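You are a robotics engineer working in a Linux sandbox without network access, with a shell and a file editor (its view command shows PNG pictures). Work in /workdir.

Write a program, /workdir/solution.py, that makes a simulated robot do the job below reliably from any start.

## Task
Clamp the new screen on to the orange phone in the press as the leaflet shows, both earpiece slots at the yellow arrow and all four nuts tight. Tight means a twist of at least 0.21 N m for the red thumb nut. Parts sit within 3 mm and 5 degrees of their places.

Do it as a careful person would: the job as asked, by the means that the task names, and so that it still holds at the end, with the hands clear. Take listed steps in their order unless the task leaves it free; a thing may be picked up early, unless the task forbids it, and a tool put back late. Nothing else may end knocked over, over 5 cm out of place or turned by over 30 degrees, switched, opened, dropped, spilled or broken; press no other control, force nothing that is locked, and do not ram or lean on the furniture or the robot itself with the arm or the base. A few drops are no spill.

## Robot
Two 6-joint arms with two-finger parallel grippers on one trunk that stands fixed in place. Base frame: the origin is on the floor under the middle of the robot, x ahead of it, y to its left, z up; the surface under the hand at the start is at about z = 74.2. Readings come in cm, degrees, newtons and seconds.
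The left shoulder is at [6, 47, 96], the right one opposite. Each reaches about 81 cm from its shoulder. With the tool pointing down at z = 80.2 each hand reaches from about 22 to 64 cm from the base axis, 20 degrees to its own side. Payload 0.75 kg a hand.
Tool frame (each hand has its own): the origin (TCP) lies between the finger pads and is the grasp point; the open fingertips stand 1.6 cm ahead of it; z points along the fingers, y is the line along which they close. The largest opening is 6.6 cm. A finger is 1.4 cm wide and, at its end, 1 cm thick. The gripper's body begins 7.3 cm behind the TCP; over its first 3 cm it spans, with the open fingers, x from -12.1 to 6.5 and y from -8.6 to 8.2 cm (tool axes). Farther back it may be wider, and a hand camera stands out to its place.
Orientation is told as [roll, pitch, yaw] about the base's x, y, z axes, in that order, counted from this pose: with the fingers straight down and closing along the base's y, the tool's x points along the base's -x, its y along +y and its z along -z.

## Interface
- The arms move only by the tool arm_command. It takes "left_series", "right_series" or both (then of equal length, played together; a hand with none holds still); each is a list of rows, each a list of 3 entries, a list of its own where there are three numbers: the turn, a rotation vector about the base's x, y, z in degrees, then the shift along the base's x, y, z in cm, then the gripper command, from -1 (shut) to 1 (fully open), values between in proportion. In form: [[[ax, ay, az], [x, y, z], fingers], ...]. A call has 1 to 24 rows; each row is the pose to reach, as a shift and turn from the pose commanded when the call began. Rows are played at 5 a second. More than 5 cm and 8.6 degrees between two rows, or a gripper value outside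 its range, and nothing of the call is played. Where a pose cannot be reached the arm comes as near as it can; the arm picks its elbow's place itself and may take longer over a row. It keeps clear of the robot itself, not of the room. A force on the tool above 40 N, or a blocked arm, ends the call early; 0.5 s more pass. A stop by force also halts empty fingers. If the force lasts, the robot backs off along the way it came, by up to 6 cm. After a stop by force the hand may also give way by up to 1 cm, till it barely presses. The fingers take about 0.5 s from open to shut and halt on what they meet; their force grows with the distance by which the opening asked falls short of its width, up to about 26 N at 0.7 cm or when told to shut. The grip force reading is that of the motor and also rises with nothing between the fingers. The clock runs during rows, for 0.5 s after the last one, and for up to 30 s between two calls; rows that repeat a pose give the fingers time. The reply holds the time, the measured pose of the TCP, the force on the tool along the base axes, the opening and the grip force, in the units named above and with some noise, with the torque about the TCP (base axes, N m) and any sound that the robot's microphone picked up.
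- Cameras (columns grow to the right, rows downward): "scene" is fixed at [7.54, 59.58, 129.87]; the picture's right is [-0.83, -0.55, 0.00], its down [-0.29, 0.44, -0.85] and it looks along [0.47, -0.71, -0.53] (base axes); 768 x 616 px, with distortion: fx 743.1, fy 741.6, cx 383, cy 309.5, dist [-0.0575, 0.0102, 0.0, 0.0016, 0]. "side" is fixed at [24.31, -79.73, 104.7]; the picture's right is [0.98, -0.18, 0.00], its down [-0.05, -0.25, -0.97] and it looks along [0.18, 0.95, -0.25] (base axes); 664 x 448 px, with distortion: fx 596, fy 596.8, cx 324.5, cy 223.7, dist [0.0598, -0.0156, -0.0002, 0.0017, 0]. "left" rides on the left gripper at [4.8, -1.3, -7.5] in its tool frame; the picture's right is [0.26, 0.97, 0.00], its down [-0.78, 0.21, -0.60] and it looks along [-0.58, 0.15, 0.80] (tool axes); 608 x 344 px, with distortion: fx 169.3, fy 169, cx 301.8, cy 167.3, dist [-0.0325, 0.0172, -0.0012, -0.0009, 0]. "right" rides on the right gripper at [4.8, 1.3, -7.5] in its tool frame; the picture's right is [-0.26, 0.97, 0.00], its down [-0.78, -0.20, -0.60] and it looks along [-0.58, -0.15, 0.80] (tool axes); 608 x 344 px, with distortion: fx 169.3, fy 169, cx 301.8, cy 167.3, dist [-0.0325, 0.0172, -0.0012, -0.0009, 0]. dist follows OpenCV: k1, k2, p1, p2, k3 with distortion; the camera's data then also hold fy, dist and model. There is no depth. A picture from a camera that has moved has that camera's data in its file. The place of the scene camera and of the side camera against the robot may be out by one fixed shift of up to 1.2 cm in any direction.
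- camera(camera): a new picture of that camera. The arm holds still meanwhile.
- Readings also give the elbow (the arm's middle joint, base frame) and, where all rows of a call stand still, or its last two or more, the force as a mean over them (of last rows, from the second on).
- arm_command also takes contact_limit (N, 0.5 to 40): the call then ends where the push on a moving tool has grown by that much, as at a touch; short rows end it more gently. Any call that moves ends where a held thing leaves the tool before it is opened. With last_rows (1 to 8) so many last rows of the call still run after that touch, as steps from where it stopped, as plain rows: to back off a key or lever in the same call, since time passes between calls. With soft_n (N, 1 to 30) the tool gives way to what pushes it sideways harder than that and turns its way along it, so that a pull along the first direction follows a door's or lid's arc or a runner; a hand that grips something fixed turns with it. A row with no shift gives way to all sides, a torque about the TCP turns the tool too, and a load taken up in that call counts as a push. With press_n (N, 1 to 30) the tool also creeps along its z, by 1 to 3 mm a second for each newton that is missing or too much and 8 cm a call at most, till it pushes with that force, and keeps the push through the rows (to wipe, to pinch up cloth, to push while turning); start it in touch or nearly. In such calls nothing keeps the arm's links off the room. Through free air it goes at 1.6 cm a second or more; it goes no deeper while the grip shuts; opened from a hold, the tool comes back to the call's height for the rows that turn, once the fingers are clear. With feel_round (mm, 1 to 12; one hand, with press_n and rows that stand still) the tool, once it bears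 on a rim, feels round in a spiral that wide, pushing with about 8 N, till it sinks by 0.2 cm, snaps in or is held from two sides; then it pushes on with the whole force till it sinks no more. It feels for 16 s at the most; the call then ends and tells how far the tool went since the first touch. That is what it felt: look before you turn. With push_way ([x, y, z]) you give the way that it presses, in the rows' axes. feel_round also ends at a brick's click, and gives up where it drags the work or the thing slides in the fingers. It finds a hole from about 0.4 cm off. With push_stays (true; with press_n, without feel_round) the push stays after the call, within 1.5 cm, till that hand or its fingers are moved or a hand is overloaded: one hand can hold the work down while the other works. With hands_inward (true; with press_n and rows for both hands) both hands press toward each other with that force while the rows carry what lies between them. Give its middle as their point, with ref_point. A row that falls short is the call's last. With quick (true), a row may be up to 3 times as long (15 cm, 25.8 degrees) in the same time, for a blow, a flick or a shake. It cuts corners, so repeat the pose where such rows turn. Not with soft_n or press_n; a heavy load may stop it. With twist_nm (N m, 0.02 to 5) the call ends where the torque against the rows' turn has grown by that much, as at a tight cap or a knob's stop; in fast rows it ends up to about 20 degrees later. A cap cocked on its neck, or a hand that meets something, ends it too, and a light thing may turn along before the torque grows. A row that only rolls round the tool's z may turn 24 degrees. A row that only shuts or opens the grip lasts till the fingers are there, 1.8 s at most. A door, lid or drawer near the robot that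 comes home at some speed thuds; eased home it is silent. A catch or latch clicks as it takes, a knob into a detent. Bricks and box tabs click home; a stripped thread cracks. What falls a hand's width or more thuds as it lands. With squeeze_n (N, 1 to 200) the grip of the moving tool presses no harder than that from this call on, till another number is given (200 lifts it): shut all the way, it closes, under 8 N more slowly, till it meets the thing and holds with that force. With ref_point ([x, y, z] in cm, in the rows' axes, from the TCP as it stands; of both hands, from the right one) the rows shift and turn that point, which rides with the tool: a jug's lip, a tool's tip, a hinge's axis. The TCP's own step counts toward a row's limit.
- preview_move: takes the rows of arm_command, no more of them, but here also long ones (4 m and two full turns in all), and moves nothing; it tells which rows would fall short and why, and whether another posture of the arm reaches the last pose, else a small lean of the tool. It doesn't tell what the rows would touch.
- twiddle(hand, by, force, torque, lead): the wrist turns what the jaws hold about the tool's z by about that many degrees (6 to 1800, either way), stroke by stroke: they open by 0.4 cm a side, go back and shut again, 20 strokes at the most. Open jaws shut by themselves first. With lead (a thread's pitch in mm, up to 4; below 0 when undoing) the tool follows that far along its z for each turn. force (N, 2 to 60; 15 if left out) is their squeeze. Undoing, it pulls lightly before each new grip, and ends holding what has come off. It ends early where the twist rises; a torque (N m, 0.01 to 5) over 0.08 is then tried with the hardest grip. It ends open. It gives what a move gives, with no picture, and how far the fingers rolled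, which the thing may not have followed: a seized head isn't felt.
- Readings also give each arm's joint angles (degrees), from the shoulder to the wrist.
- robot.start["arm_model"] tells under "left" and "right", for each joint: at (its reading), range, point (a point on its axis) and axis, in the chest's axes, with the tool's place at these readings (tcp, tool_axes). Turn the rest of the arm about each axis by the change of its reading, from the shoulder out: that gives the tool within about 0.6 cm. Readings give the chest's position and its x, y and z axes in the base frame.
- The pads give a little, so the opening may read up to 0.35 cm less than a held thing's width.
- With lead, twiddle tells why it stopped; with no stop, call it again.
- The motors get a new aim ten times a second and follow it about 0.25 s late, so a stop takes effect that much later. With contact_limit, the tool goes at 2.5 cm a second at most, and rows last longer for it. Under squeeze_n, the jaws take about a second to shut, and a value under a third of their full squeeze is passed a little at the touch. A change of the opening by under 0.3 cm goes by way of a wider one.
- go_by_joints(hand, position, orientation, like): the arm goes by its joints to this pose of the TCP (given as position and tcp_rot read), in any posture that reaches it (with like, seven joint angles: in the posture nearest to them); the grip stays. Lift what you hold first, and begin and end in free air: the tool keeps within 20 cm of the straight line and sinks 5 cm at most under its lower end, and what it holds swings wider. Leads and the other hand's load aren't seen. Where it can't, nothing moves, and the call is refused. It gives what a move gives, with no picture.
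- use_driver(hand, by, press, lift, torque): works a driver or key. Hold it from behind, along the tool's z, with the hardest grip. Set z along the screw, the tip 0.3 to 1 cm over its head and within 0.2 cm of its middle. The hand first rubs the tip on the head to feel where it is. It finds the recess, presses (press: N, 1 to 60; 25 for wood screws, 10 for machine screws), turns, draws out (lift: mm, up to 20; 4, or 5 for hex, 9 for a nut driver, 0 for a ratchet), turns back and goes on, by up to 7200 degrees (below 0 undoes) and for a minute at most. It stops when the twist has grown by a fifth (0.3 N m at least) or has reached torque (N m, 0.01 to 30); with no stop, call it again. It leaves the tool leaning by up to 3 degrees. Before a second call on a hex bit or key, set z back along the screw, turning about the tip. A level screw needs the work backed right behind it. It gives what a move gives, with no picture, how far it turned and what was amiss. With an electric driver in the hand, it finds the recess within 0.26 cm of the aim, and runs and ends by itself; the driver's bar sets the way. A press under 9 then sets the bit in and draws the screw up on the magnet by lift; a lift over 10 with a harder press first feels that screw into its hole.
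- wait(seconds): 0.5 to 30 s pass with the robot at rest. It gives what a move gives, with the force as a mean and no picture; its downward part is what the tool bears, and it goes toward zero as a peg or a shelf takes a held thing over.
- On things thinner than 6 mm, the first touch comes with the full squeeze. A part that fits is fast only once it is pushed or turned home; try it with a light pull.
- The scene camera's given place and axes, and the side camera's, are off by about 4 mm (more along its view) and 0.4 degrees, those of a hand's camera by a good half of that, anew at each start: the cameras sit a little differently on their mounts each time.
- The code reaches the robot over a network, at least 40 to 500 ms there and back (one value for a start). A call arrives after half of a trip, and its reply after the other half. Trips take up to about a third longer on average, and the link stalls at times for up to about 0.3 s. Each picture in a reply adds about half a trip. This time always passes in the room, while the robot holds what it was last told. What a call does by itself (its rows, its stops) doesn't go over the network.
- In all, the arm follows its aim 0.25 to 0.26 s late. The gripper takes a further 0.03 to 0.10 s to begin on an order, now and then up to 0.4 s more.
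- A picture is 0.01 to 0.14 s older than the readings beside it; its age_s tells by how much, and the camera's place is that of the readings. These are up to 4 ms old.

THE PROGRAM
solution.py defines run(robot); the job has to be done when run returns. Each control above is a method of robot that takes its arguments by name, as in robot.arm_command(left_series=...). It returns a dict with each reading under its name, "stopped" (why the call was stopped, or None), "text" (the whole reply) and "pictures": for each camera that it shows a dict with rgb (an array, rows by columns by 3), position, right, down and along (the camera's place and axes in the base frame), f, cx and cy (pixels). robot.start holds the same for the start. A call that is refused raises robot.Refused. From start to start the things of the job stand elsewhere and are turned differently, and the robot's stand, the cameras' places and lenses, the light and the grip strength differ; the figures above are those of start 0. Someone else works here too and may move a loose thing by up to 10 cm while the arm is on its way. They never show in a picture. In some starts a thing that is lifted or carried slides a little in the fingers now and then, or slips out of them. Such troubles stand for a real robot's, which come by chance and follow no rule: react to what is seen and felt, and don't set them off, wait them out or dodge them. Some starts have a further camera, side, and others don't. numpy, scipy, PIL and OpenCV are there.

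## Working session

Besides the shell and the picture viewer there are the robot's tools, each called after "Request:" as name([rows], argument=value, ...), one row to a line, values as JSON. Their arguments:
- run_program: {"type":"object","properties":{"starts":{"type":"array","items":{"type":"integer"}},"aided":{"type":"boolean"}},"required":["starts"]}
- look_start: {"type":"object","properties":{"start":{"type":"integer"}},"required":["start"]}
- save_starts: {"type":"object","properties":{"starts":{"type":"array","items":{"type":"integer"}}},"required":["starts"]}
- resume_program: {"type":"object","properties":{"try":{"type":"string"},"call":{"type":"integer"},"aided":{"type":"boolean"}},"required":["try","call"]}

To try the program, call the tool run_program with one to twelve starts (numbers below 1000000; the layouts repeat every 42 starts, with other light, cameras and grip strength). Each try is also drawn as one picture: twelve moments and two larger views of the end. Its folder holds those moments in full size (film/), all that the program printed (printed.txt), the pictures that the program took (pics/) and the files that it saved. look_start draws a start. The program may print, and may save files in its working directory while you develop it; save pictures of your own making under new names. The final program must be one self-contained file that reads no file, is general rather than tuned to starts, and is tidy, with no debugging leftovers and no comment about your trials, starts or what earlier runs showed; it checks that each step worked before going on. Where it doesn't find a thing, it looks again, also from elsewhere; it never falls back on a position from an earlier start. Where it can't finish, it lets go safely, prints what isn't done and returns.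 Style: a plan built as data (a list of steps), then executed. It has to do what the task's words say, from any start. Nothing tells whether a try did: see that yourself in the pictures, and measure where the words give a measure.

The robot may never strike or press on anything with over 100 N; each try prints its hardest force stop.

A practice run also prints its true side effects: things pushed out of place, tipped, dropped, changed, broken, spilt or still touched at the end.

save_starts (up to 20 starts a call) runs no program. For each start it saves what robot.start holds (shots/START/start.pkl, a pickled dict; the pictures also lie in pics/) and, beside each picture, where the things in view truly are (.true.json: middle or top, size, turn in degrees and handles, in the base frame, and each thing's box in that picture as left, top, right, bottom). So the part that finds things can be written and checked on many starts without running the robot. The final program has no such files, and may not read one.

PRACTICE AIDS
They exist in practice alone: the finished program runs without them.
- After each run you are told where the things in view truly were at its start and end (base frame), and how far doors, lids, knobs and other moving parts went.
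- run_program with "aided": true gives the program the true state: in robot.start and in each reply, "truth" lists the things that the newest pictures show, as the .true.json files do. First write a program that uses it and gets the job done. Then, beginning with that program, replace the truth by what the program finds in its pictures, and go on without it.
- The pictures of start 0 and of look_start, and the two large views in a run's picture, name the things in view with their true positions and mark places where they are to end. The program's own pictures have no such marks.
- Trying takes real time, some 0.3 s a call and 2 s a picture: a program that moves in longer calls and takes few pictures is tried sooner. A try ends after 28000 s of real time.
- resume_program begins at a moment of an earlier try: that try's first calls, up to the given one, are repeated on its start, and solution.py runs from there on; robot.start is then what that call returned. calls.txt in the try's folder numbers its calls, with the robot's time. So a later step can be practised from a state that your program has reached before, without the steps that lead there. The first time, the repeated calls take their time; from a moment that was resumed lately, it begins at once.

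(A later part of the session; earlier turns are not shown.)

```bash
cd /workdir; wc -l src/*.py; cat src/10_geo.py src/20_parts.py src/40_arm.py
```

```text
  145 src/10_geo.py
  132 src/20_parts.py
  175 src/30_vision.py
  197 src/40_arm.py
   97 src/50_world.py
  136 src/60_eyes.py
  216 src/70_plan.py
  314 src/80_hands.py
  220 src/90_job.py
 1632 total
from dataclasses import dataclass
from itertools import chain, product
from typing import Callable

import cv2
import numpy as np
from scipy.optimize import least_squares
from scipy.spatial import ConvexHull
from scipy.spatial.transform import Rotation

# Lengths are in cm, angles in degrees, forces in N.  A pose is a 4x4 matrix.

# ---------------------------------------------------------------- geometry

UP = np.array([0.0, 0.0, 1.0])
DOWN_TOOL = np.diag([-1.0, 1.0, -1.0])


def turn(vector):
    return cv2.Rodrigues(np.radians(np.asarray(vector, float)))[0]


def turn_vector(matrix):
    return Rotation.from_matrix(matrix).as_rotvec(degrees=True)


def pose(rot=None, at=(0, 0, 0)):
    m = np.eye(4)
    if rot is not None:
        m[:3, :3] = rot
    m[:3, 3] = at
    return m


def flat(x, y, z, yaw):
    return pose(turn([0, 0, yaw]), (x, y, z))


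def inv(m):
    return pose(m[:3, :3].T, -m[:3, :3].T @ m[:3, 3])


def carry(m, points):
    return np.asarray(points, float) @ m[:3, :3].T + m[:3, 3]


def nudged(m, step):
    """The pose shifted by step[:3] and turned about its own origin by step[3:] (outer axes)."""
    return pose(turn(step[3:]) @ m[:3, :3], m[:3, 3] + step[:3])


def gap(a, b):
    """The step that nudges pose a to pose b."""
    return np.r_[b[:3, 3] - a[:3, 3], turn_vector(b[:3, :3] @ a[:3, :3].T)]


def lever(point, pivot):
    """Maps a nudge about the pivot to the nudge of something that lies at the point."""
    m = np.eye(6)
    m[:3, 3:] = np.radians(np.cross(np.eye(3), point - pivot).T)
    return m


def raised(m, height):
    return pose(m[:3, :3], m[:3, 3] + height * UP)


def spun(m, angle):
    return m @ flat(0, 0, 0, angle)


def yaw_of(m):
    return np.degrees(np.arctan2(m[1, 0], m[0, 0]))


def tilt_of(m):
    return np.degrees(np.arccos(min(1.0, abs(m[2, 2]))))


def wrap(angle, period=360.0):
    return (angle + period / 2) % period - period / 2


def unit(v):
    v = np.asarray(v, float)
    return v / np.maximum(np.linalg.norm(v, axis=-1, keepdims=True), 1e-9)


def squared_up(matrix):
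    u, _, vt = np.linalg.svd(matrix)
    return u @ vt


def box(x0, x1, y0, y1, radius=0.0):
    """Counter-clockwise outline of a rectangle, with round corners if a radius is given."""
    corners = [(x1, y1, 0), (x0, y1, 90), (x0, y0, 180), (x1, y0, 270)]
    if not radius:
        return np.array([c[:2] for c in corners], float)
    points = []
    for x, y, start in corners:
        middle = np.radians(start + 45)
        centre = np.array([x, y]) - radius * np.sign([np.cos(middle), np.sin(middle)])
        angles = np.radians(start + np.array([0, 30, 60, 90]))
        points += list(centre + radius * np.c_[np.cos(angles), np.sin(angles)])
    return np.array(points)


def ring(x, y, radius, count=16):
    angles = np.arange(count) * 2 * np.pi / count
    return np.c_[x + radius * np.cos(angles), y + radius * np.sin(angles)]


def prism(outline, bottom, top):
    return np.vstack([np.c_[outline, np.full(len(outline), z)] for z in (bottom, top)])


def skin(outline, bottom, top):
    """Points about a centimetre apart over the sides and the top of an upright prism."""
    rim = np.vstack([np.linspace(a, b, int(np.linalg.norm(b - a)) + 1, endpoint=False)
                     for a, b in zip(outline, np.roll(outline, -1, 0))])
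    middle = rim.mean(0)
    layers = [(rim, z) for z in np.linspace(bottom, top, int(top - bottom) + 2)]
    layers += [(middle + share * (rim[::2] - middle), top) for share in (0.3, 0.65) if len(rim) > 12]
    return np.vstack([np.c_[points, np.full(len(points), z)] for points, z in layers])


class Solid:
    """A convex body."""

    def __init__(self, corners):
        self.corners = np.asarray(corners, float)
        self.planes = np.unique(ConvexHull(self.corners).equations.round(5), axis=0)

    def hides(self, eye, points):
        """Which points lie behind the body, seen from the eye (all in the body's frame)."""
        start = self.planes[:, :3] @ eye + self.planes[:, 3]
        rate = (points - eye) @ self.planes[:, :3].T
        at = -start / np.where(np.abs(rate) < 1e-9, 1e-9, rate)
        enter = np.where(rate < 0, at, 0).max(1)
        leave = np.where(rate >= 0, at, 0.995).min(1)
        return enter < np.minimum(leave, 0.995)

    def clearance(self, points):
        return (points @ self.planes[:, :3].T + self.planes[:, 3]).max(1)

# ------------------------------------------------------------------- parts
# Each part has its origin in the middle of its underside and its x along its length,
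# toward the earpiece slot (on the press: toward the arrow).

TABLE = 74.2
BRIGHT = np.array([1, 1, 1]) / 3
REDDER = np.array([1.0, 0, 0])
WARMER = np.array([0.6, 0, -0.6])
RUDDIER = np.array([0.7, -0.35, -0.35])


class Outline:
    """A closed line in a level plane, across which a mix of the colours falls outward.

    With a bottom it is the silhouette of an upright prism."""

    def __init__(self, corners, top, mix, bottom=None, spacing=0.3, weight=1.0):
        points, normals = [], []
        for a, b in zip(corners, np.roll(corners, -1, 0)):
            length = np.linalg.norm(b - a)
            along = (b - a) / length
            trim = 0.12 if length > 0.7 else 0.0
            count = max(1, round((length - 2 * trim) / spacing))
            for s in trim + (np.arange(count) + 0.5) / count * (length - 2 * trim):
                points.append([*(a + s * along), top])
                normals.append([along[1], -along[0], 0])
        self.points, self.normals = np.array(points), np.array(normals)
        self.corners, self.mix, self.bottom, self.weight = corners, mix, bottom, weight

    def seen_from(self, eye):
        points, normals = self.points.copy(), self.normals
        ways = np.cross(UP, normals)
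        if self.bottom is not None:
            top = points[0, 2]
            points[((eye - points) * normals).sum(1) > 0, 2] = self.bottom
            rungs = int((top - self.bottom) / 0.3) - 1
            if rungs > 2 and (points[:, 2] < top).any():
                rays = self.corners - eye[:2]
                ahead = rays.mean(0)
                angles = np.arctan2(rays @ [-ahead[1], ahead[0]], rays @ ahead)
                for k, sign in ((angles.argmax(), 1), (angles.argmin(), -1)):
                    heights = np.linspace(self.bottom + 0.2, top - 0.2, rungs)
                    points = np.vstack([points, np.c_[np.tile(self.corners[k], (rungs, 1)), heights]])
                    normals = np.vstack([normals, np.tile(sign * unit([-rays[k, 1], rays[k, 0], 0]), (rungs, 1))])
                    ways = np.vstack([ways, np.tile(UP, (rungs, 1))])
        return points, normals, np.tile(self.mix, (len(points), 1)), np.full(len(points), self.weight), ways


class Post:
    """The two flanks of an upright cylinder."""

    def __init__(self, x, y, radius, bottom, top, mix, count=6):
        self.points = np.c_[np.tile([x, y], (count, 1)), np.linspace(bottom, top, count)]
        self.radius, self.mix = radius, mix

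    def seen_from(self, eye):
        side = unit(np.cross(UP, eye - self.points))
        normals = np.vstack([side, -side])
        count = len(normals)
        return (np.tile(self.points, (2, 1)) + self.radius * normals, normals,
                np.tile(self.mix, (count, 1)), np.ones(count), np.tile(UP, (count, 1)))


class Strokes:
    """Straight stretches of a dark body's silhouette."""

    def __init__(self, stretches, inside):
        points, ways = [], []
        for a, b in np.array(stretches, float):
            count = round(np.linalg.norm(b - a) / 0.25)
            points += [a + (b - a) * (k + 1) / (count + 1) for k in range(count)]
            ways += [unit(b - a)] * count
        self.points, self.ways, self.inside = np.array(points), np.array(ways), np.array(inside)

    def seen_from(self, eye):
        normals = unit(np.cross(self.ways, eye - self.points))
        normals *= np.sign(((self.points - self.inside) * normals).sum(1))[:, None]
        count = len(normals)
        return self.points, normals, np.tile(-BRIGHT, (count, 1)), np.ones(count), self.ways


class Part:
    """The edges that a part shows, and its bulk as upright prisms (outline, bottom, top)."""

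    def __init__(self, outlines, bulk=(), period=360.0, opaque=None, screens=()):
        self.outlines = outlines
        self.period = period    # the least turn after which it looks the same; 0 if it is round
        self.screens = screens  # bodies that hide its own outlines
        self.solids = [Solid(prism(*block)) for block in bulk]
        self.opaque = self.solids if opaque is None else opaque
        self.cloud = np.vstack([np.zeros((1, 3))] + [skin(*block) for block in bulk])
        self.radius = np.linalg.norm(self.cloud[:, :2], axis=1).max()

    def edges(self, eye):
        """Points, outward normals, colour mixes, weights and directions of the edges that the eye sees."""
        columns = [np.concatenate(c) for c in zip(*(o.seen_from(eye) for o in self.outlines))]
        seen = np.ones(len(columns[0]), bool)
        for solid in self.screens:
            seen &= ~solid.hides(eye, columns[0])
        return [c[seen] for c in columns]


DECK = 1.5
STUD_TOP = 4.7
STUDS = np.array([(5.05, 4.45), (-5.05, -4.45), (-5.05, 4.45), (5.05, -4.45)])
STUD_BULK = [(ring(x, y, 0.38, 8), DECK, STUD_TOP) for x, y in STUDS]
BRACKET_BULK = [(box(*sorted((sx * x0, sx * 6.75)), *sorted((sy * y0, sy * 3.45))), DECK, 2.25)
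                for sx in (1, -1) for sy in (1, -1) for x0, y0 in ((5.15, 2.95), (6.25, 1.85))]
PRESS = Part([Outline(box(-8.6, 8.6, -5.98, 5.98), DECK, REDDER),
              Outline(np.array([(8.535, 0), (7.09, 1.66), (7.09, -1.66)]), DECK, WARMER, spacing=0.15),
              Outline(box(-6.07, 6.07, -2.735, 2.735), DECK + 0.14, -BRIGHT)]
             + [Post(x, y, 0.387, DECK + 0.3, DECK + 1.3, -BRIGHT) for x, y in STUDS],
             [(box(-8.6, 8.6, -6, 6), 0, DECK)] + STUD_BULK,
             screens=[Solid(prism(*block)) for block in STUD_BULK + BRACKET_BULK])
PHONE = Part([Outline(box(-6.2, 6.2, -2.91, 2.91, 0.6), 0.8, WARMER, bottom=0.5),
              Outline(box(2.075, 4.677, 0.0, 1.975), 0.59, REDDER),
              Outline(box(-4.353, 1.315, -2.08, 2.08), 0.56, -BRIGHT),
              Outline(box(-4.63, 1.95, -1.517, -1.035), 0.53, WARMER)],
             [(box(-6.2, 6.2, -2.9, 2.9), 0, 0.8)])
SCREEN = Part([Outline(box(-6.2, 6.2, -2.9, 2.9, 0.6), 0.5, REDDER, bottom=0.31),
               Outline(box(-5.097, 5.097, -2.597, 2.597), 0.5, -BRIGHT)],
              [(box(-6.2, 6.2, -2.9, 2.9), 0, 0.5)], period=180.0)
HANDLE_BULK = (box(-2.5, 2.5, -0.85, 0.85), 1.2, 3.6)
HANDLE_EDGE = Outline(box(-2.56, 2.56, -0.871, 0.871, 0.27), 3.6, -BRIGHT, bottom=1.42, spacing=0.2)
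HANDLE = Part([HANDLE_EDGE], [HANDLE_BULK], period=180.0)  # all of the clear plate that shows well over the press
PLATE = Part([Outline(box(-7, 7, -5.6, 5.6, 0.5), z, REDDER, spacing=0.45) for z in (0.4, 1.2)] + [HANDLE_EDGE],
             [(box(-7, 7, -5.6, 5.6), 0, 1.2), HANDLE_BULK], period=180.0,
             opaque=HANDLE.solids, screens=[Solid(prism(box(-2.3, 2.3, -0.7, 0.7), 1.6, 3.4))])
NUT = Part([Outline(ring(0, 0, 1.385, 32), 1.7, RUDDIER, bottom=0.48),
            Outline(ring(0, 0, 0.422, 12), 1.7, -REDDER, weight=0.7)],
           [(ring(0, 0, 1.4, 12), 0, 1.7)], period=0.0)
REST = Part([], [(box(-5, 5, -2.8, 2.8), 0, 1.2)])
# -------------------------------------------------------------------- arms

SLACK = np.array([0.2, 0.88, 0.28, 0.25, 0.28, 0.3])  # half the dead band of each joint
SAG = np.array([0.0, -1.3, -0.35, 0.0, 0.0, 0.0])     # command less reading in the middle of it


class Linkage:
    """Kinematics of one arm: waist, shoulder, elbow and a three-joint wrist."""

    def __init__(self, model, chest):
        live = [i for i, (low, high) in enumerate(model['range']) if high > low]
        self.live = live
        self.limits = np.array(model['range'])[live]
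        self.points = np.array(model['point'])[live] + chest
        self.axes = unit(np.array(model['axis'])[live])
        self.home = pose(squared_up(np.array(model['tool_axes']).T), model['tcp'] + chest)
        frames = self.frames(-np.array(model['at'])[live])
        self.points = np.array([carry(f, p) for f, p in zip(frames, self.points)])
        self.axes = np.array([f[:3, :3] @ a for f, a in zip(frames, self.axes)])
        self.home = frames[-1] @ self.home
        self.shoulder, elbow, wrist = self.points[[1, 2, 4]]
        self.ahead = unit(np.cross(self.axes[1], UP))
        self.upper, self.fore = np.linalg.norm(elbow - self.shoulder), np.linalg.norm(wrist - elbow)
        self.rest = [np.arctan2(v[2], v @ self.ahead) for v in (elbow - self.shoulder, wrist - elbow)]
        self.length = np.linalg.norm(self.home[:3, 3] - wrist)

    def frames(self, q):
        m, frames = np.eye(4), []
        for axis, point, angle in zip(self.axes, self.points, q):
            rot = turn(axis * angle)
            m = m @ pose(rot, point - rot @ point)
            frames.append(m)
        return frames

    def forward(self, q):
        return self.frames(q)[-1] @ self.home

    def jacobian(self, q):
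        """Nudge of the tool (cm, degrees) for each degree of each joint."""
        frames = self.frames(q)
        tip = carry(frames[-1], self.home[:3, 3])
        axes = np.array([f[:3, :3] @ a for f, a in zip(frames, self.axes)])
        points = np.array([carry(f, p) for f, p in zip(frames, self.points)])
        return np.vstack([np.radians(np.cross(axes, tip - points)).T, axes.T])

    def inverse(self, tools):
        """Joint angles (elbow up) for a stack of tool poses, and the reach to spare (cm)."""
        wrist = tools[:, :3, 3] - self.length * tools[:, :3, 2] - self.shoulder
        out, height = np.hypot(wrist[:, 0], wrist[:, 1]), wrist[:, 2]
        heading = np.arctan2(wrist[:, 1], wrist[:, 0])
        span = np.clip(np.hypot(out, height), 10, self.upper + self.fore - 1e-3)
        slant = np.arctan2(height, out)
        upper = slant + np.arccos((span ** 2 + self.upper ** 2 - self.fore ** 2) / (2 * span * self.upper))
        fore = slant - np.arccos((span ** 2 + self.fore ** 2 - self.upper ** 2) / (2 * span * self.fore))
        waist = heading - np.arctan2(self.ahead[1], self.ahead[0])
        pitch = self.rest[1] - fore
        arm = Rotation.from_rotvec(waist[:, None] * UP) * Rotation.from_rotvec(pitch[:, None] * self.axes[1])
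        frame = squared_up(np.c_[self.axes[3], self.axes[4], np.cross(self.axes[3], self.axes[4])])
        m = frame.T @ arm.inv().as_matrix() @ tools[:, :3, :3] @ self.home[:3, :3].T @ frame
        q = np.degrees(np.c_[waist * self.axes[0, 2], self.rest[0] - upper, pitch - self.rest[0] + upper,
                             np.arctan2(m[:, 1, 0], -m[:, 2, 0]), np.arccos(np.clip(m[:, 0, 0], -1, 1)),
                             np.arctan2(m[:, 0, 1], m[:, 0, 2]) * np.sign(self.axes[5] @ self.axes[3])])
        return q, self.reach(height) - out

    def reach(self, height):
        """How far out the wrist can be held at this height above the shoulder."""
        lowest = self.rest[0] - np.radians(self.limits[1, 1])
        drop = np.minimum(self.upper * np.sin(lowest) - height, self.fore)
        at_stop = self.upper * np.cos(lowest) + np.sqrt(self.fore ** 2 - np.maximum(drop, 0) ** 2)
        return np.minimum(at_stop, np.sqrt(np.maximum((self.upper + self.fore - 0.35) ** 2 - height ** 2, 0)))

    def joints(self, tool):
        """Joint angles for one tool pose, made exact for the model's slightly skew axes."""
        q = self.inverse(tool[None])[0][0]
        for _ in range(2):
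            slope = self.jacobian(q)
            q = q + np.clip(np.linalg.solve(slope.T @ slope + 1e-4 * np.eye(6),
                                            slope.T @ gap(self.forward(q), tool)), -2, 2)
        return q


HAND_BODY = [Solid(prism(box(*x, *y), *z)) for x, y, z in (
    ((2.5, 6.5), (-3.5, 3.5), (-11, -7.3)), ((-3, 3), (-8.6, 8.6), (-10.3, -7.3)),
    ((-12.3, -3), (-3, 3), (-14, -8.8)), ((-4, 4), (-4.5, 4.5), (-22, -10)))]
HAND_CORNERS = np.vstack([solid.corners for solid in HAND_BODY])
FINGER_BODY = Solid([(x, y, 1.6) for x in (0.7, -0.7) for y in (0, 1.0)]
                    + [(x, y, -3) for x in (2.25, -1.7) for y in (0, 1.9)])
WIDEST = 6.6
SHUT = 0.0


class Arm:
    """Moves one arm through joint readings, making up for the sag and the dead bands of its joints."""

    def __init__(self, robot, hand, world):
        self.robot, self.hand, self.world = robot, hand, world
        self.link = Linkage(robot.start['arm_model'][hand], np.array(robot.start['chest position']))
        self.joints, self.tool, self.camera = hand + ' joints', hand + ' tool', hand
        self.opening, self.squeeze, self.holds = WIDEST, None, None
        self.read(robot.start)
        self.aim = self.q + SAG
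        self.last_look = self.link.forward(self.q)
        world.arms[self.joints] = self
        world.put(self.joints, None, np.zeros(6), JOINT_ERRORS)
        world.put(self.tool, self.joints, np.eye(4), WOBBLE)
        world.put(self.camera, self.tool, MOUNT[hand], MOUNT_ERRORS)

    def read(self, reply):
        turned = Rotation.from_euler('xyz', reply[self.hand + '_tcp_rot'], degrees=True).as_matrix()
        self.q = self.link.joints(pose(turned @ DOWN_TOOL, reply[self.hand + '_position']))
        self.width = reply[self.hand + '_width']
        self.torque = np.array(reply[self.hand + '_moment'])
        self.stopped = reply.get('stopped')

    def place(self, q=None):
        """The true pose of the tool at these joint readings."""
        values = self.world.values
        return self.link.forward((self.q if q is None else q) + values[self.joints]) @ values[self.tool]

    def solve(self, tool):
        """The joint readings at which the tool truly has this pose."""
        values = self.world.values
        return self.link.joints(tool @ inv(values[self.tool])) - values[self.joints]

    def strain(self, tools):
        """How near each pose is to the arm's limits; infinite beyond them."""
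        q, spare = self.link.inverse(np.asarray(tools))
        q = q - self.world.values[self.joints]
        limits = self.link.limits
        straight = np.degrees(self.link.rest[1] - self.link.rest[0])
        margins = np.c_[(limits[1, 1] - 1.2 - q[:, 1]) / 2.5, (q[:, 2] - straight - 13) / 8,
                        (q[:, 4] - 12) / 8, (limits[4, 1] - 5 - q[:, 4]) / 5,
                        (110 - np.abs(q[:, 3])) / 15, (limits[5, 1] - 5 - np.abs(q[:, 5])) / 4]
        return np.where((margins > 0).all(1) & (spare > -0.5), np.exp(-np.maximum(margins, 0)).sum(1), np.inf)

    def play(self, aims, hold=1, **options):
        """Command these joint aims, a row each, with further rows where a step is too long."""
        steps, last = [], self.aim
        for aim in aims:
            step = gap(self.link.forward(last), self.link.forward(aim))
            widest_turn = 8 if (aim - last)[:5].any() else 22
            count = int(max(np.linalg.norm(step[:3]) / 4.5, np.linalg.norm(step[3:]) / widest_turn)) + 1
            steps += list(np.linspace(last, aim, count + 1)[1:])
            last = aim
        steps += [last] * hold
        if self.squeeze:
            options['squeeze_n'] = self.squeeze
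        for part in np.array_split(steps, -(-len(steps) // 24)):
            start = self.link.forward(self.aim)
            rows = [gap(start, self.link.forward(aim)).round(4).tolist() for aim in part]
            rows = [[row[3:], row[:3], 2 * self.opening / WIDEST - 1] for row in rows]
            self.read(self.robot.arm_command(**{self.hand + '_series': rows}, **options))
            self.aim = self.q.copy() if self.stopped else part[-1]
            if self.stopped:
                break

    def follow(self, path, free=True, **options):
        """Pass through these joint readings.  In free air the aim is then squared with the readings."""
        slack = np.clip(self.aim - SAG - self.q, -SLACK, SLACK)
        aims, mark, run = [], self.q, np.zeros(6)
        for q in path:
            step = np.where(np.abs(q - mark) > 0.1, q - mark, 0)
            slack = np.where(step != 0, np.sign(step) * SLACK, slack)
            mark, run = mark + step, np.where(step * run < 0, 0, run) + step
            aims.append(q + SAG + slack)
        self.play(aims, **options)
        if free and not self.stopped:
            reckoned = np.clip(self.aim - SAG - self.q, -SLACK, SLACK)
            self.aim = self.q + SAG + np.where(np.abs(run) > 0.7, slack, reckoned)

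    def line(self, goal, pace=1.0, **options):
        """Move the tool straight to a pose, by so many cm a row."""
        start = self.place()
        step = gap(start, goal)
        count = int(max(np.linalg.norm(step[:3]), np.linalg.norm(step[3:]) / 3) / pace) + 1
        self.follow([self.solve(nudged(start, step * (k + 1) / count)) for k in range(count)], **options)

    def settle(self, goal):
        """Reach a near pose exactly: every joint takes a short run-up, as in coming down to it."""
        q = self.solve(goal)
        down = self.solve(raised(goal, -0.5)) - q
        way = np.where(np.abs(down) > 0.05, np.sign(down), 1.0)
        back, end = q + SAG - way * (0.6 + SLACK), q + SAG + way * SLACK
        self.play([back, back] + list(np.linspace(back, end, 4)), hold=2)
        if not self.stopped:
            self.aim = self.q + SAG + way * SLACK

    def grip(self, opening, squeeze=None):
        """Ease the joints and set the fingers' opening; shut, they hold with the given squeeze."""
        self.opening, self.squeeze = opening, squeeze or self.squeeze
        eased = self.q + SAG + 0.3 * np.clip(self.aim - SAG - self.q, -SLACK, SLACK)
        self.play([eased], hold=4 if opening == SHUT else 1)

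    def roll(self, angle, pace, **options):
        """Turn the last joint alone, by so many degrees a row."""
        count = int(abs(angle) / pace) + 1
        self.play([self.aim + angle * (k + 1) / count * np.eye(6)[5] for k in range(count)], **options)
```

```bash
cd /workdir; cat src/30_vision.py src/50_world.py
```

```text
# ------------------------------------------------------------------ vision

MOUNT = {hand: pose(squared_up(np.array([[-0.2555 * s, -0.7755, -0.5775],
                                         [0.967, -0.205 * s, -0.153 * s],
                                         [0.0, -0.5975, 0.802]])), at)
         for hand, s, at in (('right', 1, (4.77, 1.26, -7.49)), ('left', -1, (4.76, -1.29, -7.59)))}
FINGER_TIP = Solid([(x, y, 1.8) for x in (0.9, -0.5) for y in (-0.12, 0.45)]
                   + [(x, y, -3) for x in (2.25, -1.7) for y in (-0.12, 1.9)])
FINGER_ROOT = Solid([(x, y, z) for y in (-0.12, 2.5)
                     for x, z in ((2.25, -3), (-1.7, -3), (2.95, -4.2), (2.95, -5.2), (2.2, -6.5), (-1.9, -6.5))])
CARRIAGE = Solid(prism(box(-1.9, 2.3, -0.12, 6.0), -7.6, -6.4))


def finger_solids(opening):
    """The fingers' bodies with their places in the tool's frame."""
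    places = [pose(np.diag([1.0, s, 1.0]), (0, s * opening / 2, 0)) for s in (1, -1)]
    return [(solid, place) for place in places for solid in (FINGER_TIP, FINGER_ROOT, CARRIAGE)]


def finger_edges(opening):
    """The silhouettes of the fingers' ends, as a part in the tool's frame."""
    line = np.array([(-0.94, 0.195, -1), (-0.055, -0.03, 1.6), (0.893, -0.01, 1.6), (0.862, 0.25, 1.6),
                     (1.4, 1.317, -1), (0.8, 0.25, 0.3)]) + (0, opening / 2, 0) + (-0.035, 0, -0.04)
    return Part([Strokes([c[0:2], c[1:3], c[3:5]], c[5]) for c in (line, line * (1, -1, 1))])


class View:
    """A picture, the best guess of its camera's pose, and the bodies that block its sight."""

    def __init__(self, picture, camera=None):
        self.camera = camera
        self.rgb = picture['rgb'].astype(np.float32)
        self.focal = np.array([picture['f'], picture.get('fy', picture['f'])])
        self.centre = np.array([picture['cx'], picture['cy']])
        self.dist = picture.get('dist', np.zeros(5))
        axes = squared_up(np.c_[picture['right'], picture['down'], picture['along']])
        self.told = pose(axes, picture['position'])
        self.pose = self.told
        self.blocks = []  # (solid, its pose in the camera's frame)

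    def pixels(self, points):
        local = carry(inv(self.pose), points)
        depth = np.maximum(local[..., 2], 0.05)
        x, y = np.clip(local[..., 0] / depth, -3, 3), np.clip(local[..., 1] / depth, -3, 3)
        k1, k2, p1, p2, k3 = self.dist
        r = x * x + y * y
        scale = 1 + r * (k1 + r * (k2 + r * k3))
        bent = np.stack([x * scale + 2 * p1 * x * y + p2 * (r + 2 * x * x),
                         y * scale + p1 * (r + 2 * y * y) + 2 * p2 * x * y], -1)
        return bent * self.focal + self.centre

    def sees(self, points, also=()):
        """Which points are in the picture and hidden by nothing; also: more (solid, world pose)."""
        at = self.pixels(points)
        local = carry(inv(self.pose), points)
        seen = (local[:, 2] > 1) & (at > 3).all(1) & (at < np.array(self.rgb.shape[1::-1]) - 4).all(1)
        for solid, place in self.blocks:
            back = inv(place)
            seen[seen] = ~solid.hides(back[:3, 3], carry(back, local[seen]))
        for solid, place in also:
            back = inv(place)
            seen[seen] = ~solid.hides(carry(back, self.pose[:3, 3]), carry(back, points[seen]))
        return seen

    def colours(self, at, smooth=cv2.INTER_LINEAR):
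        at = at.astype(np.float32)
        return cv2.remap(self.rgb, at[..., 0], at[..., 1], smooth, borderMode=cv2.BORDER_REPLICATE)


def scan(view, part, centre, reach, yaws, cell=0.25, keep=3):
    """The likeliest level poses of a part within reach of a point, as (score, pose)."""
    span = int(np.ceil(reach / cell))
    margin = int(np.ceil(part.radius / cell)) + 3
    steps = np.arange(-span - margin, span + margin + 1) * cell
    grid = np.stack([*np.meshgrid(steps, steps), np.zeros((len(steps),) * 2)], -1) + centre
    slopes, maps = {}, {}

    def edge_map(level, mix, sector):
        if level not in slopes:
            points = grid + level * 0.2 * UP
            image = cv2.GaussianBlur(view.colours(view.pixels(points)), (0, 0), 0.6)
            coarse = points[::2, ::2]
            seen = view.sees(coarse.reshape(-1, 3)).reshape(coarse.shape[:2]).astype(np.uint8)
            seen = cv2.erode(cv2.resize(seen, image.shape[:2], interpolation=cv2.INTER_NEAREST), np.ones((3, 3)))
            slopes[level] = (*np.gradient(image, axis=(1, 0)), seen > 0)
        if (level, mix, sector) not in maps:
            across, along, seen = slopes[level]
            gx, gy = across @ np.float32(mix), along @ np.float32(mix)
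            c, s = np.cos(sector * np.pi / 12), np.sin(sector * np.pi / 12)
            fall = -(gx * c + gy * s) - np.abs(gy * c - gx * s)
            score = cv2.dilate(np.clip(fall / 9, 0, 1).astype(np.float32), np.ones((2, 2)))
            score = np.where(seen, cv2.blur(score, (2, 2), anchor=(0, 0)), np.float32(0.3))
            maps[level, mix, sector] = score
        return maps[level, mix, sector]

    size = 2 * span + 1
    scores = np.zeros((len(yaws), size, size), np.float32)
    for total, yaw in zip(scores, yaws):
        place = flat(*centre, yaw)
        points, normals, mixes, weights, _ = part.edges(carry(inv(place), view.pose[:3, 3]))
        every = 2 if len(points) > 150 else 1
        points, normals = points[::every] @ place[:3, :3].T, normals[::every] @ place[:3, :3].T
        sectors = np.round(np.arctan2(normals[:, 1], normals[:, 0]) * 12 / np.pi).astype(int) % 24
        cells = np.round(points[:, :2] / cell).astype(int) + margin
        weights = weights[::every] / weights[::every].sum()
        for (i, j), z, mix, sector, weight in zip(cells, points[:, 2], mixes[::every], sectors, weights):
            total += np.float32(weight) * edge_map(round(z / 0.2), tuple(mix), sector)[j:j + size, i:i + size]
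    found = []
    for _ in range(keep):
        k, j, i = np.unravel_index(scores.argmax(), scores.shape)
        found.append((float(scores[k, j, i]),
                      flat(centre[0] + (i - span) * cell, centre[1] + (j - span) * cell, centre[2], yaws[k])))
        alike = np.abs(wrap(np.asarray(yaws) - yaws[k], part.period or 360)) < 25
        scores[alike, max(0, j - 4):j + 5, max(0, i - 4):i + 5] = 0
    return found


class Fit:
    """A part's pose in a view, how well its edges bear it out, and what they tell (information)."""

    def __init__(self, place, match, count, total, information):
        self.place, self.information = place, information
        self.match = match                     # the share of the edges in view that were found
        self.count, self.total = count, total  # edges found, and all that the part has

    def worth(self):
        return self.match * self.count


def edge_offsets(view, at, along, across, mixes, reach):
    """How far across its line each edge is found (pixels), and how strong it is there."""
    steps = np.arange(-reach - 1.5, reach + 1.6, 0.5)
    line = at[:, None] + across[:, None] * steps[:, None]
    profile = sum((view.colours(line + shift * along[:, None], cv2.INTER_CUBIC) * mixes[:, None]).sum(2)
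                  for shift in (-1, 0, 1)) / 3
    fall, steps = profile[:, :-4] - profile[:, 4:], steps[2:-2]
    rows = np.arange(len(at))
    peak = (fall[:, 1:-1] >= fall[:, :-2]) & (fall[:, 1:-1] >= fall[:, 2:])
    merit = np.minimum(fall, 25 + 0.15 * fall) * np.exp(-0.5 * (steps / (1.2 * reach)) ** 2)
    best = np.argmax(np.where(peak, merit[:, 1:-1], -1e3), 1) + 1
    before, top, after = fall[rows, best - 1], fall[rows, best], fall[rows, best + 1]
    fine = np.clip(0.5 * (before - after) / np.minimum(before - 2 * top + after, -1e-6), -1, 1)
    return steps[best] + 0.5 * fine, np.where(peak[rows, best - 1], top, 0)


def fit_edges(view, part, start, expected, spread, reaches=(6, 4, 2.5, 2, 1.5), also=()):
    """Fit a part's pose to the edges, under a prior of the given mean and covariance."""
    place, firmness = start, np.linalg.inv(spread)
    for reach in reaches:
        edges = part.edges(carry(inv(place), view.pose[:3, 3]))
        seen = view.sees(carry(place, edges[0]), also)
        if seen.sum() < 8:
            return Fit(place, 0.0, 0, len(seen), np.zeros((6, 6)))
        points, normals, mixes, weights, ways = (column[seen] for column in edges)
        at = view.pixels(carry(place, points))
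        along = unit(view.pixels(carry(place, points + 0.02 * ways)) - at)
        across = np.c_[along[:, 1], -along[:, 0]]
        across *= np.sign(((view.pixels(carry(place, points + 0.02 * normals)) - at) * across).sum(1))[:, None]
        offsets, strength = edge_offsets(view, at, along, across, mixes, reach)
        goal = at + across * offsets[:, None]
        trust = weights * np.clip((strength - 4) / 12, 0, 1)

        def misses(m):
            return ((view.pixels(carry(m, points)) - goal) * across).sum(1)

        base = misses(place)
        slope = np.stack([(misses(nudged(place, 0.01 * e)) - base) / 0.01 for e in np.eye(6)], 1)
        off, step = gap(expected, place), np.zeros(6)
        for scale in np.geomspace(reach, max(0.35, reach / 5), 6):
            weight = trust / (1 + ((base + slope @ step) / scale) ** 2) ** 2 / max(0.7, scale) ** 2
            information = slope.T @ (slope * weight[:, None])
            step = -np.linalg.solve(information + firmness, slope.T @ (weight * base) + firmness @ off)
        place = nudged(place, step)
    good = (np.abs(misses(place)) < 0.8) & (strength > 6)
    return Fit(place, weights[good].sum() / weights.sum(), int(good.sum()), len(seen), information)

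# ------------------------------------------------------------------- world

JOINT_ERRORS = (1.0, 1.5, 2.0, 4.0, 2.5, 2.5)          # true joint angles less their readings
WOBBLE = np.array([0.2, 0.2, 0.2, 0.45, 0.45, 0.45])  # what these leave unexplained at the tool
MOUNT_ERRORS = (0.18, 0.15, 0.22, 0.25, 0.25, 0.25)
STAND_ERRORS = (0.8, 0.8, 0.8, 0.45, 0.45, 0.45)
LYING = (2.0, 2.0, 0.03, 0.15, 0.15, 15.0)            # a thing just found, lying level
ASKEW = (2.0, 2.0, 0.7, 7.0, 7.0, 15.0)               # and one that may lie on something else
MODEL_ERRORS = np.diag(np.square([0.015, 0.015, 0.025, 0.15, 0.15, 0.08]))


class World:
    """Where everything is believed to be: a tree of poses with one covariance (a Kalman filter).

    An arm's root holds the errors of its joint readings; its tool and camera hang on it, and so does
    what it holds."""

    def __init__(self):
        self.values, self.parents, self.slots, self.arms = {}, {}, {}, {}
        self.cov = np.zeros((0, 0))

    def put(self, name, parent, value, spread):
        """Set a pose within its parent anew, forgetting what was known of it."""
        if name not in self.slots:
            self.slots[name] = slice(len(self.cov), len(self.cov) + 6)
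            self.cov = np.pad(self.cov, (0, 6))
        self.values[name], self.parents[name] = value, parent
        self.cov[self.slots[name]] = self.cov[:, self.slots[name]] = 0
        self.loosen(name, spread)

    def loosen(self, name, spread):
        self.cov[self.slots[name], self.slots[name]] += np.diag(np.square(spread))

    def fade(self, name, share, spread):
        """Keep only a share of what is known of a small offset."""
        slot = self.slots[name]
        self.values[name] = nudged(np.eye(4), share * gap(np.eye(4), self.values[name]))
        self.cov[slot] *= share
        self.cov[:, slot] *= share
        self.loosen(name, spread * np.sqrt(1 - share ** 2))

    def locate(self, name):
        """A pose in the base frame, and how it is nudged by each unknown."""
        slope = np.zeros((6, len(self.cov)))
        if name is None:
            return np.eye(4), slope
        if name in self.arms:
            arm = self.arms[name]
            q = arm.q + self.values[name]
            slope[:, self.slots[name]] = arm.link.jacobian(q)
            return arm.link.forward(q), slope
        base, slope = self.locate(self.parents[name])
        place = base @ self.values[name]
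        slope = lever(place[:3, 3], base[:3, 3]) @ slope
        slope[:, self.slots[name]] += np.kron(np.eye(2), base[:3, :3])
        return place, slope

    def place(self, name, frame=None):
        return inv(self.locate(frame)[0]) @ self.locate(name)[0]

    def relative(self, name, frame):
        """As locate, but with the nudges that the frame doesn't share."""
        (place, slope), (base, base_slope) = self.locate(name), self.locate(frame)
        return place, slope - lever(place[:3, 3], base[:3, 3]) @ base_slope

    def rehang(self, name, parent):
        """From now on the thing moves with this parent."""
        place, slope = self.relative(name, parent)
        base = self.place(parent)
        change = np.eye(len(self.cov))
        change[self.slots[name]] = np.kron(np.eye(2), base[:3, :3].T) @ slope
        self.cov = change @ self.cov @ change.T
        self.values[name], self.parents[name] = inv(base) @ place, parent

    def expect(self, name, view):
        """Where a view should show a thing: the pose, its nudges and their covariance."""
        view.pose = self.place(view.camera)
        place, slope = self.relative(name, view.camera)
        return place, slope, slope @ self.cov @ slope.T + MODEL_ERRORS

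    def absorb(self, name, view, fit):
        """Take in a fit made under the prior that expect gave."""
        place, slope, spread = self.expect(name, view)
        cross, miss = self.cov @ slope.T, gap(place, fit.place)
        step = cross @ np.linalg.solve(spread, miss)
        for other, slot in self.slots.items():
            if other in self.arms:
                self.values[other] = self.values[other] + step[slot]
            else:
                self.values[other] = nudged(self.values[other], step[slot])
        gain = np.linalg.solve(np.eye(6) + fit.information @ spread, fit.information)
        self.cov -= cross @ gain @ cross.T
        self.cov = (self.cov + self.cov.T) / 2
        for arm in self.arms:  # long steps aren't quite straight
            self.loosen(arm, np.full(6, 0.01 * step[self.slots[arm]] @ step[self.slots[arm]]))
        view.pose = self.place(view.camera)
```

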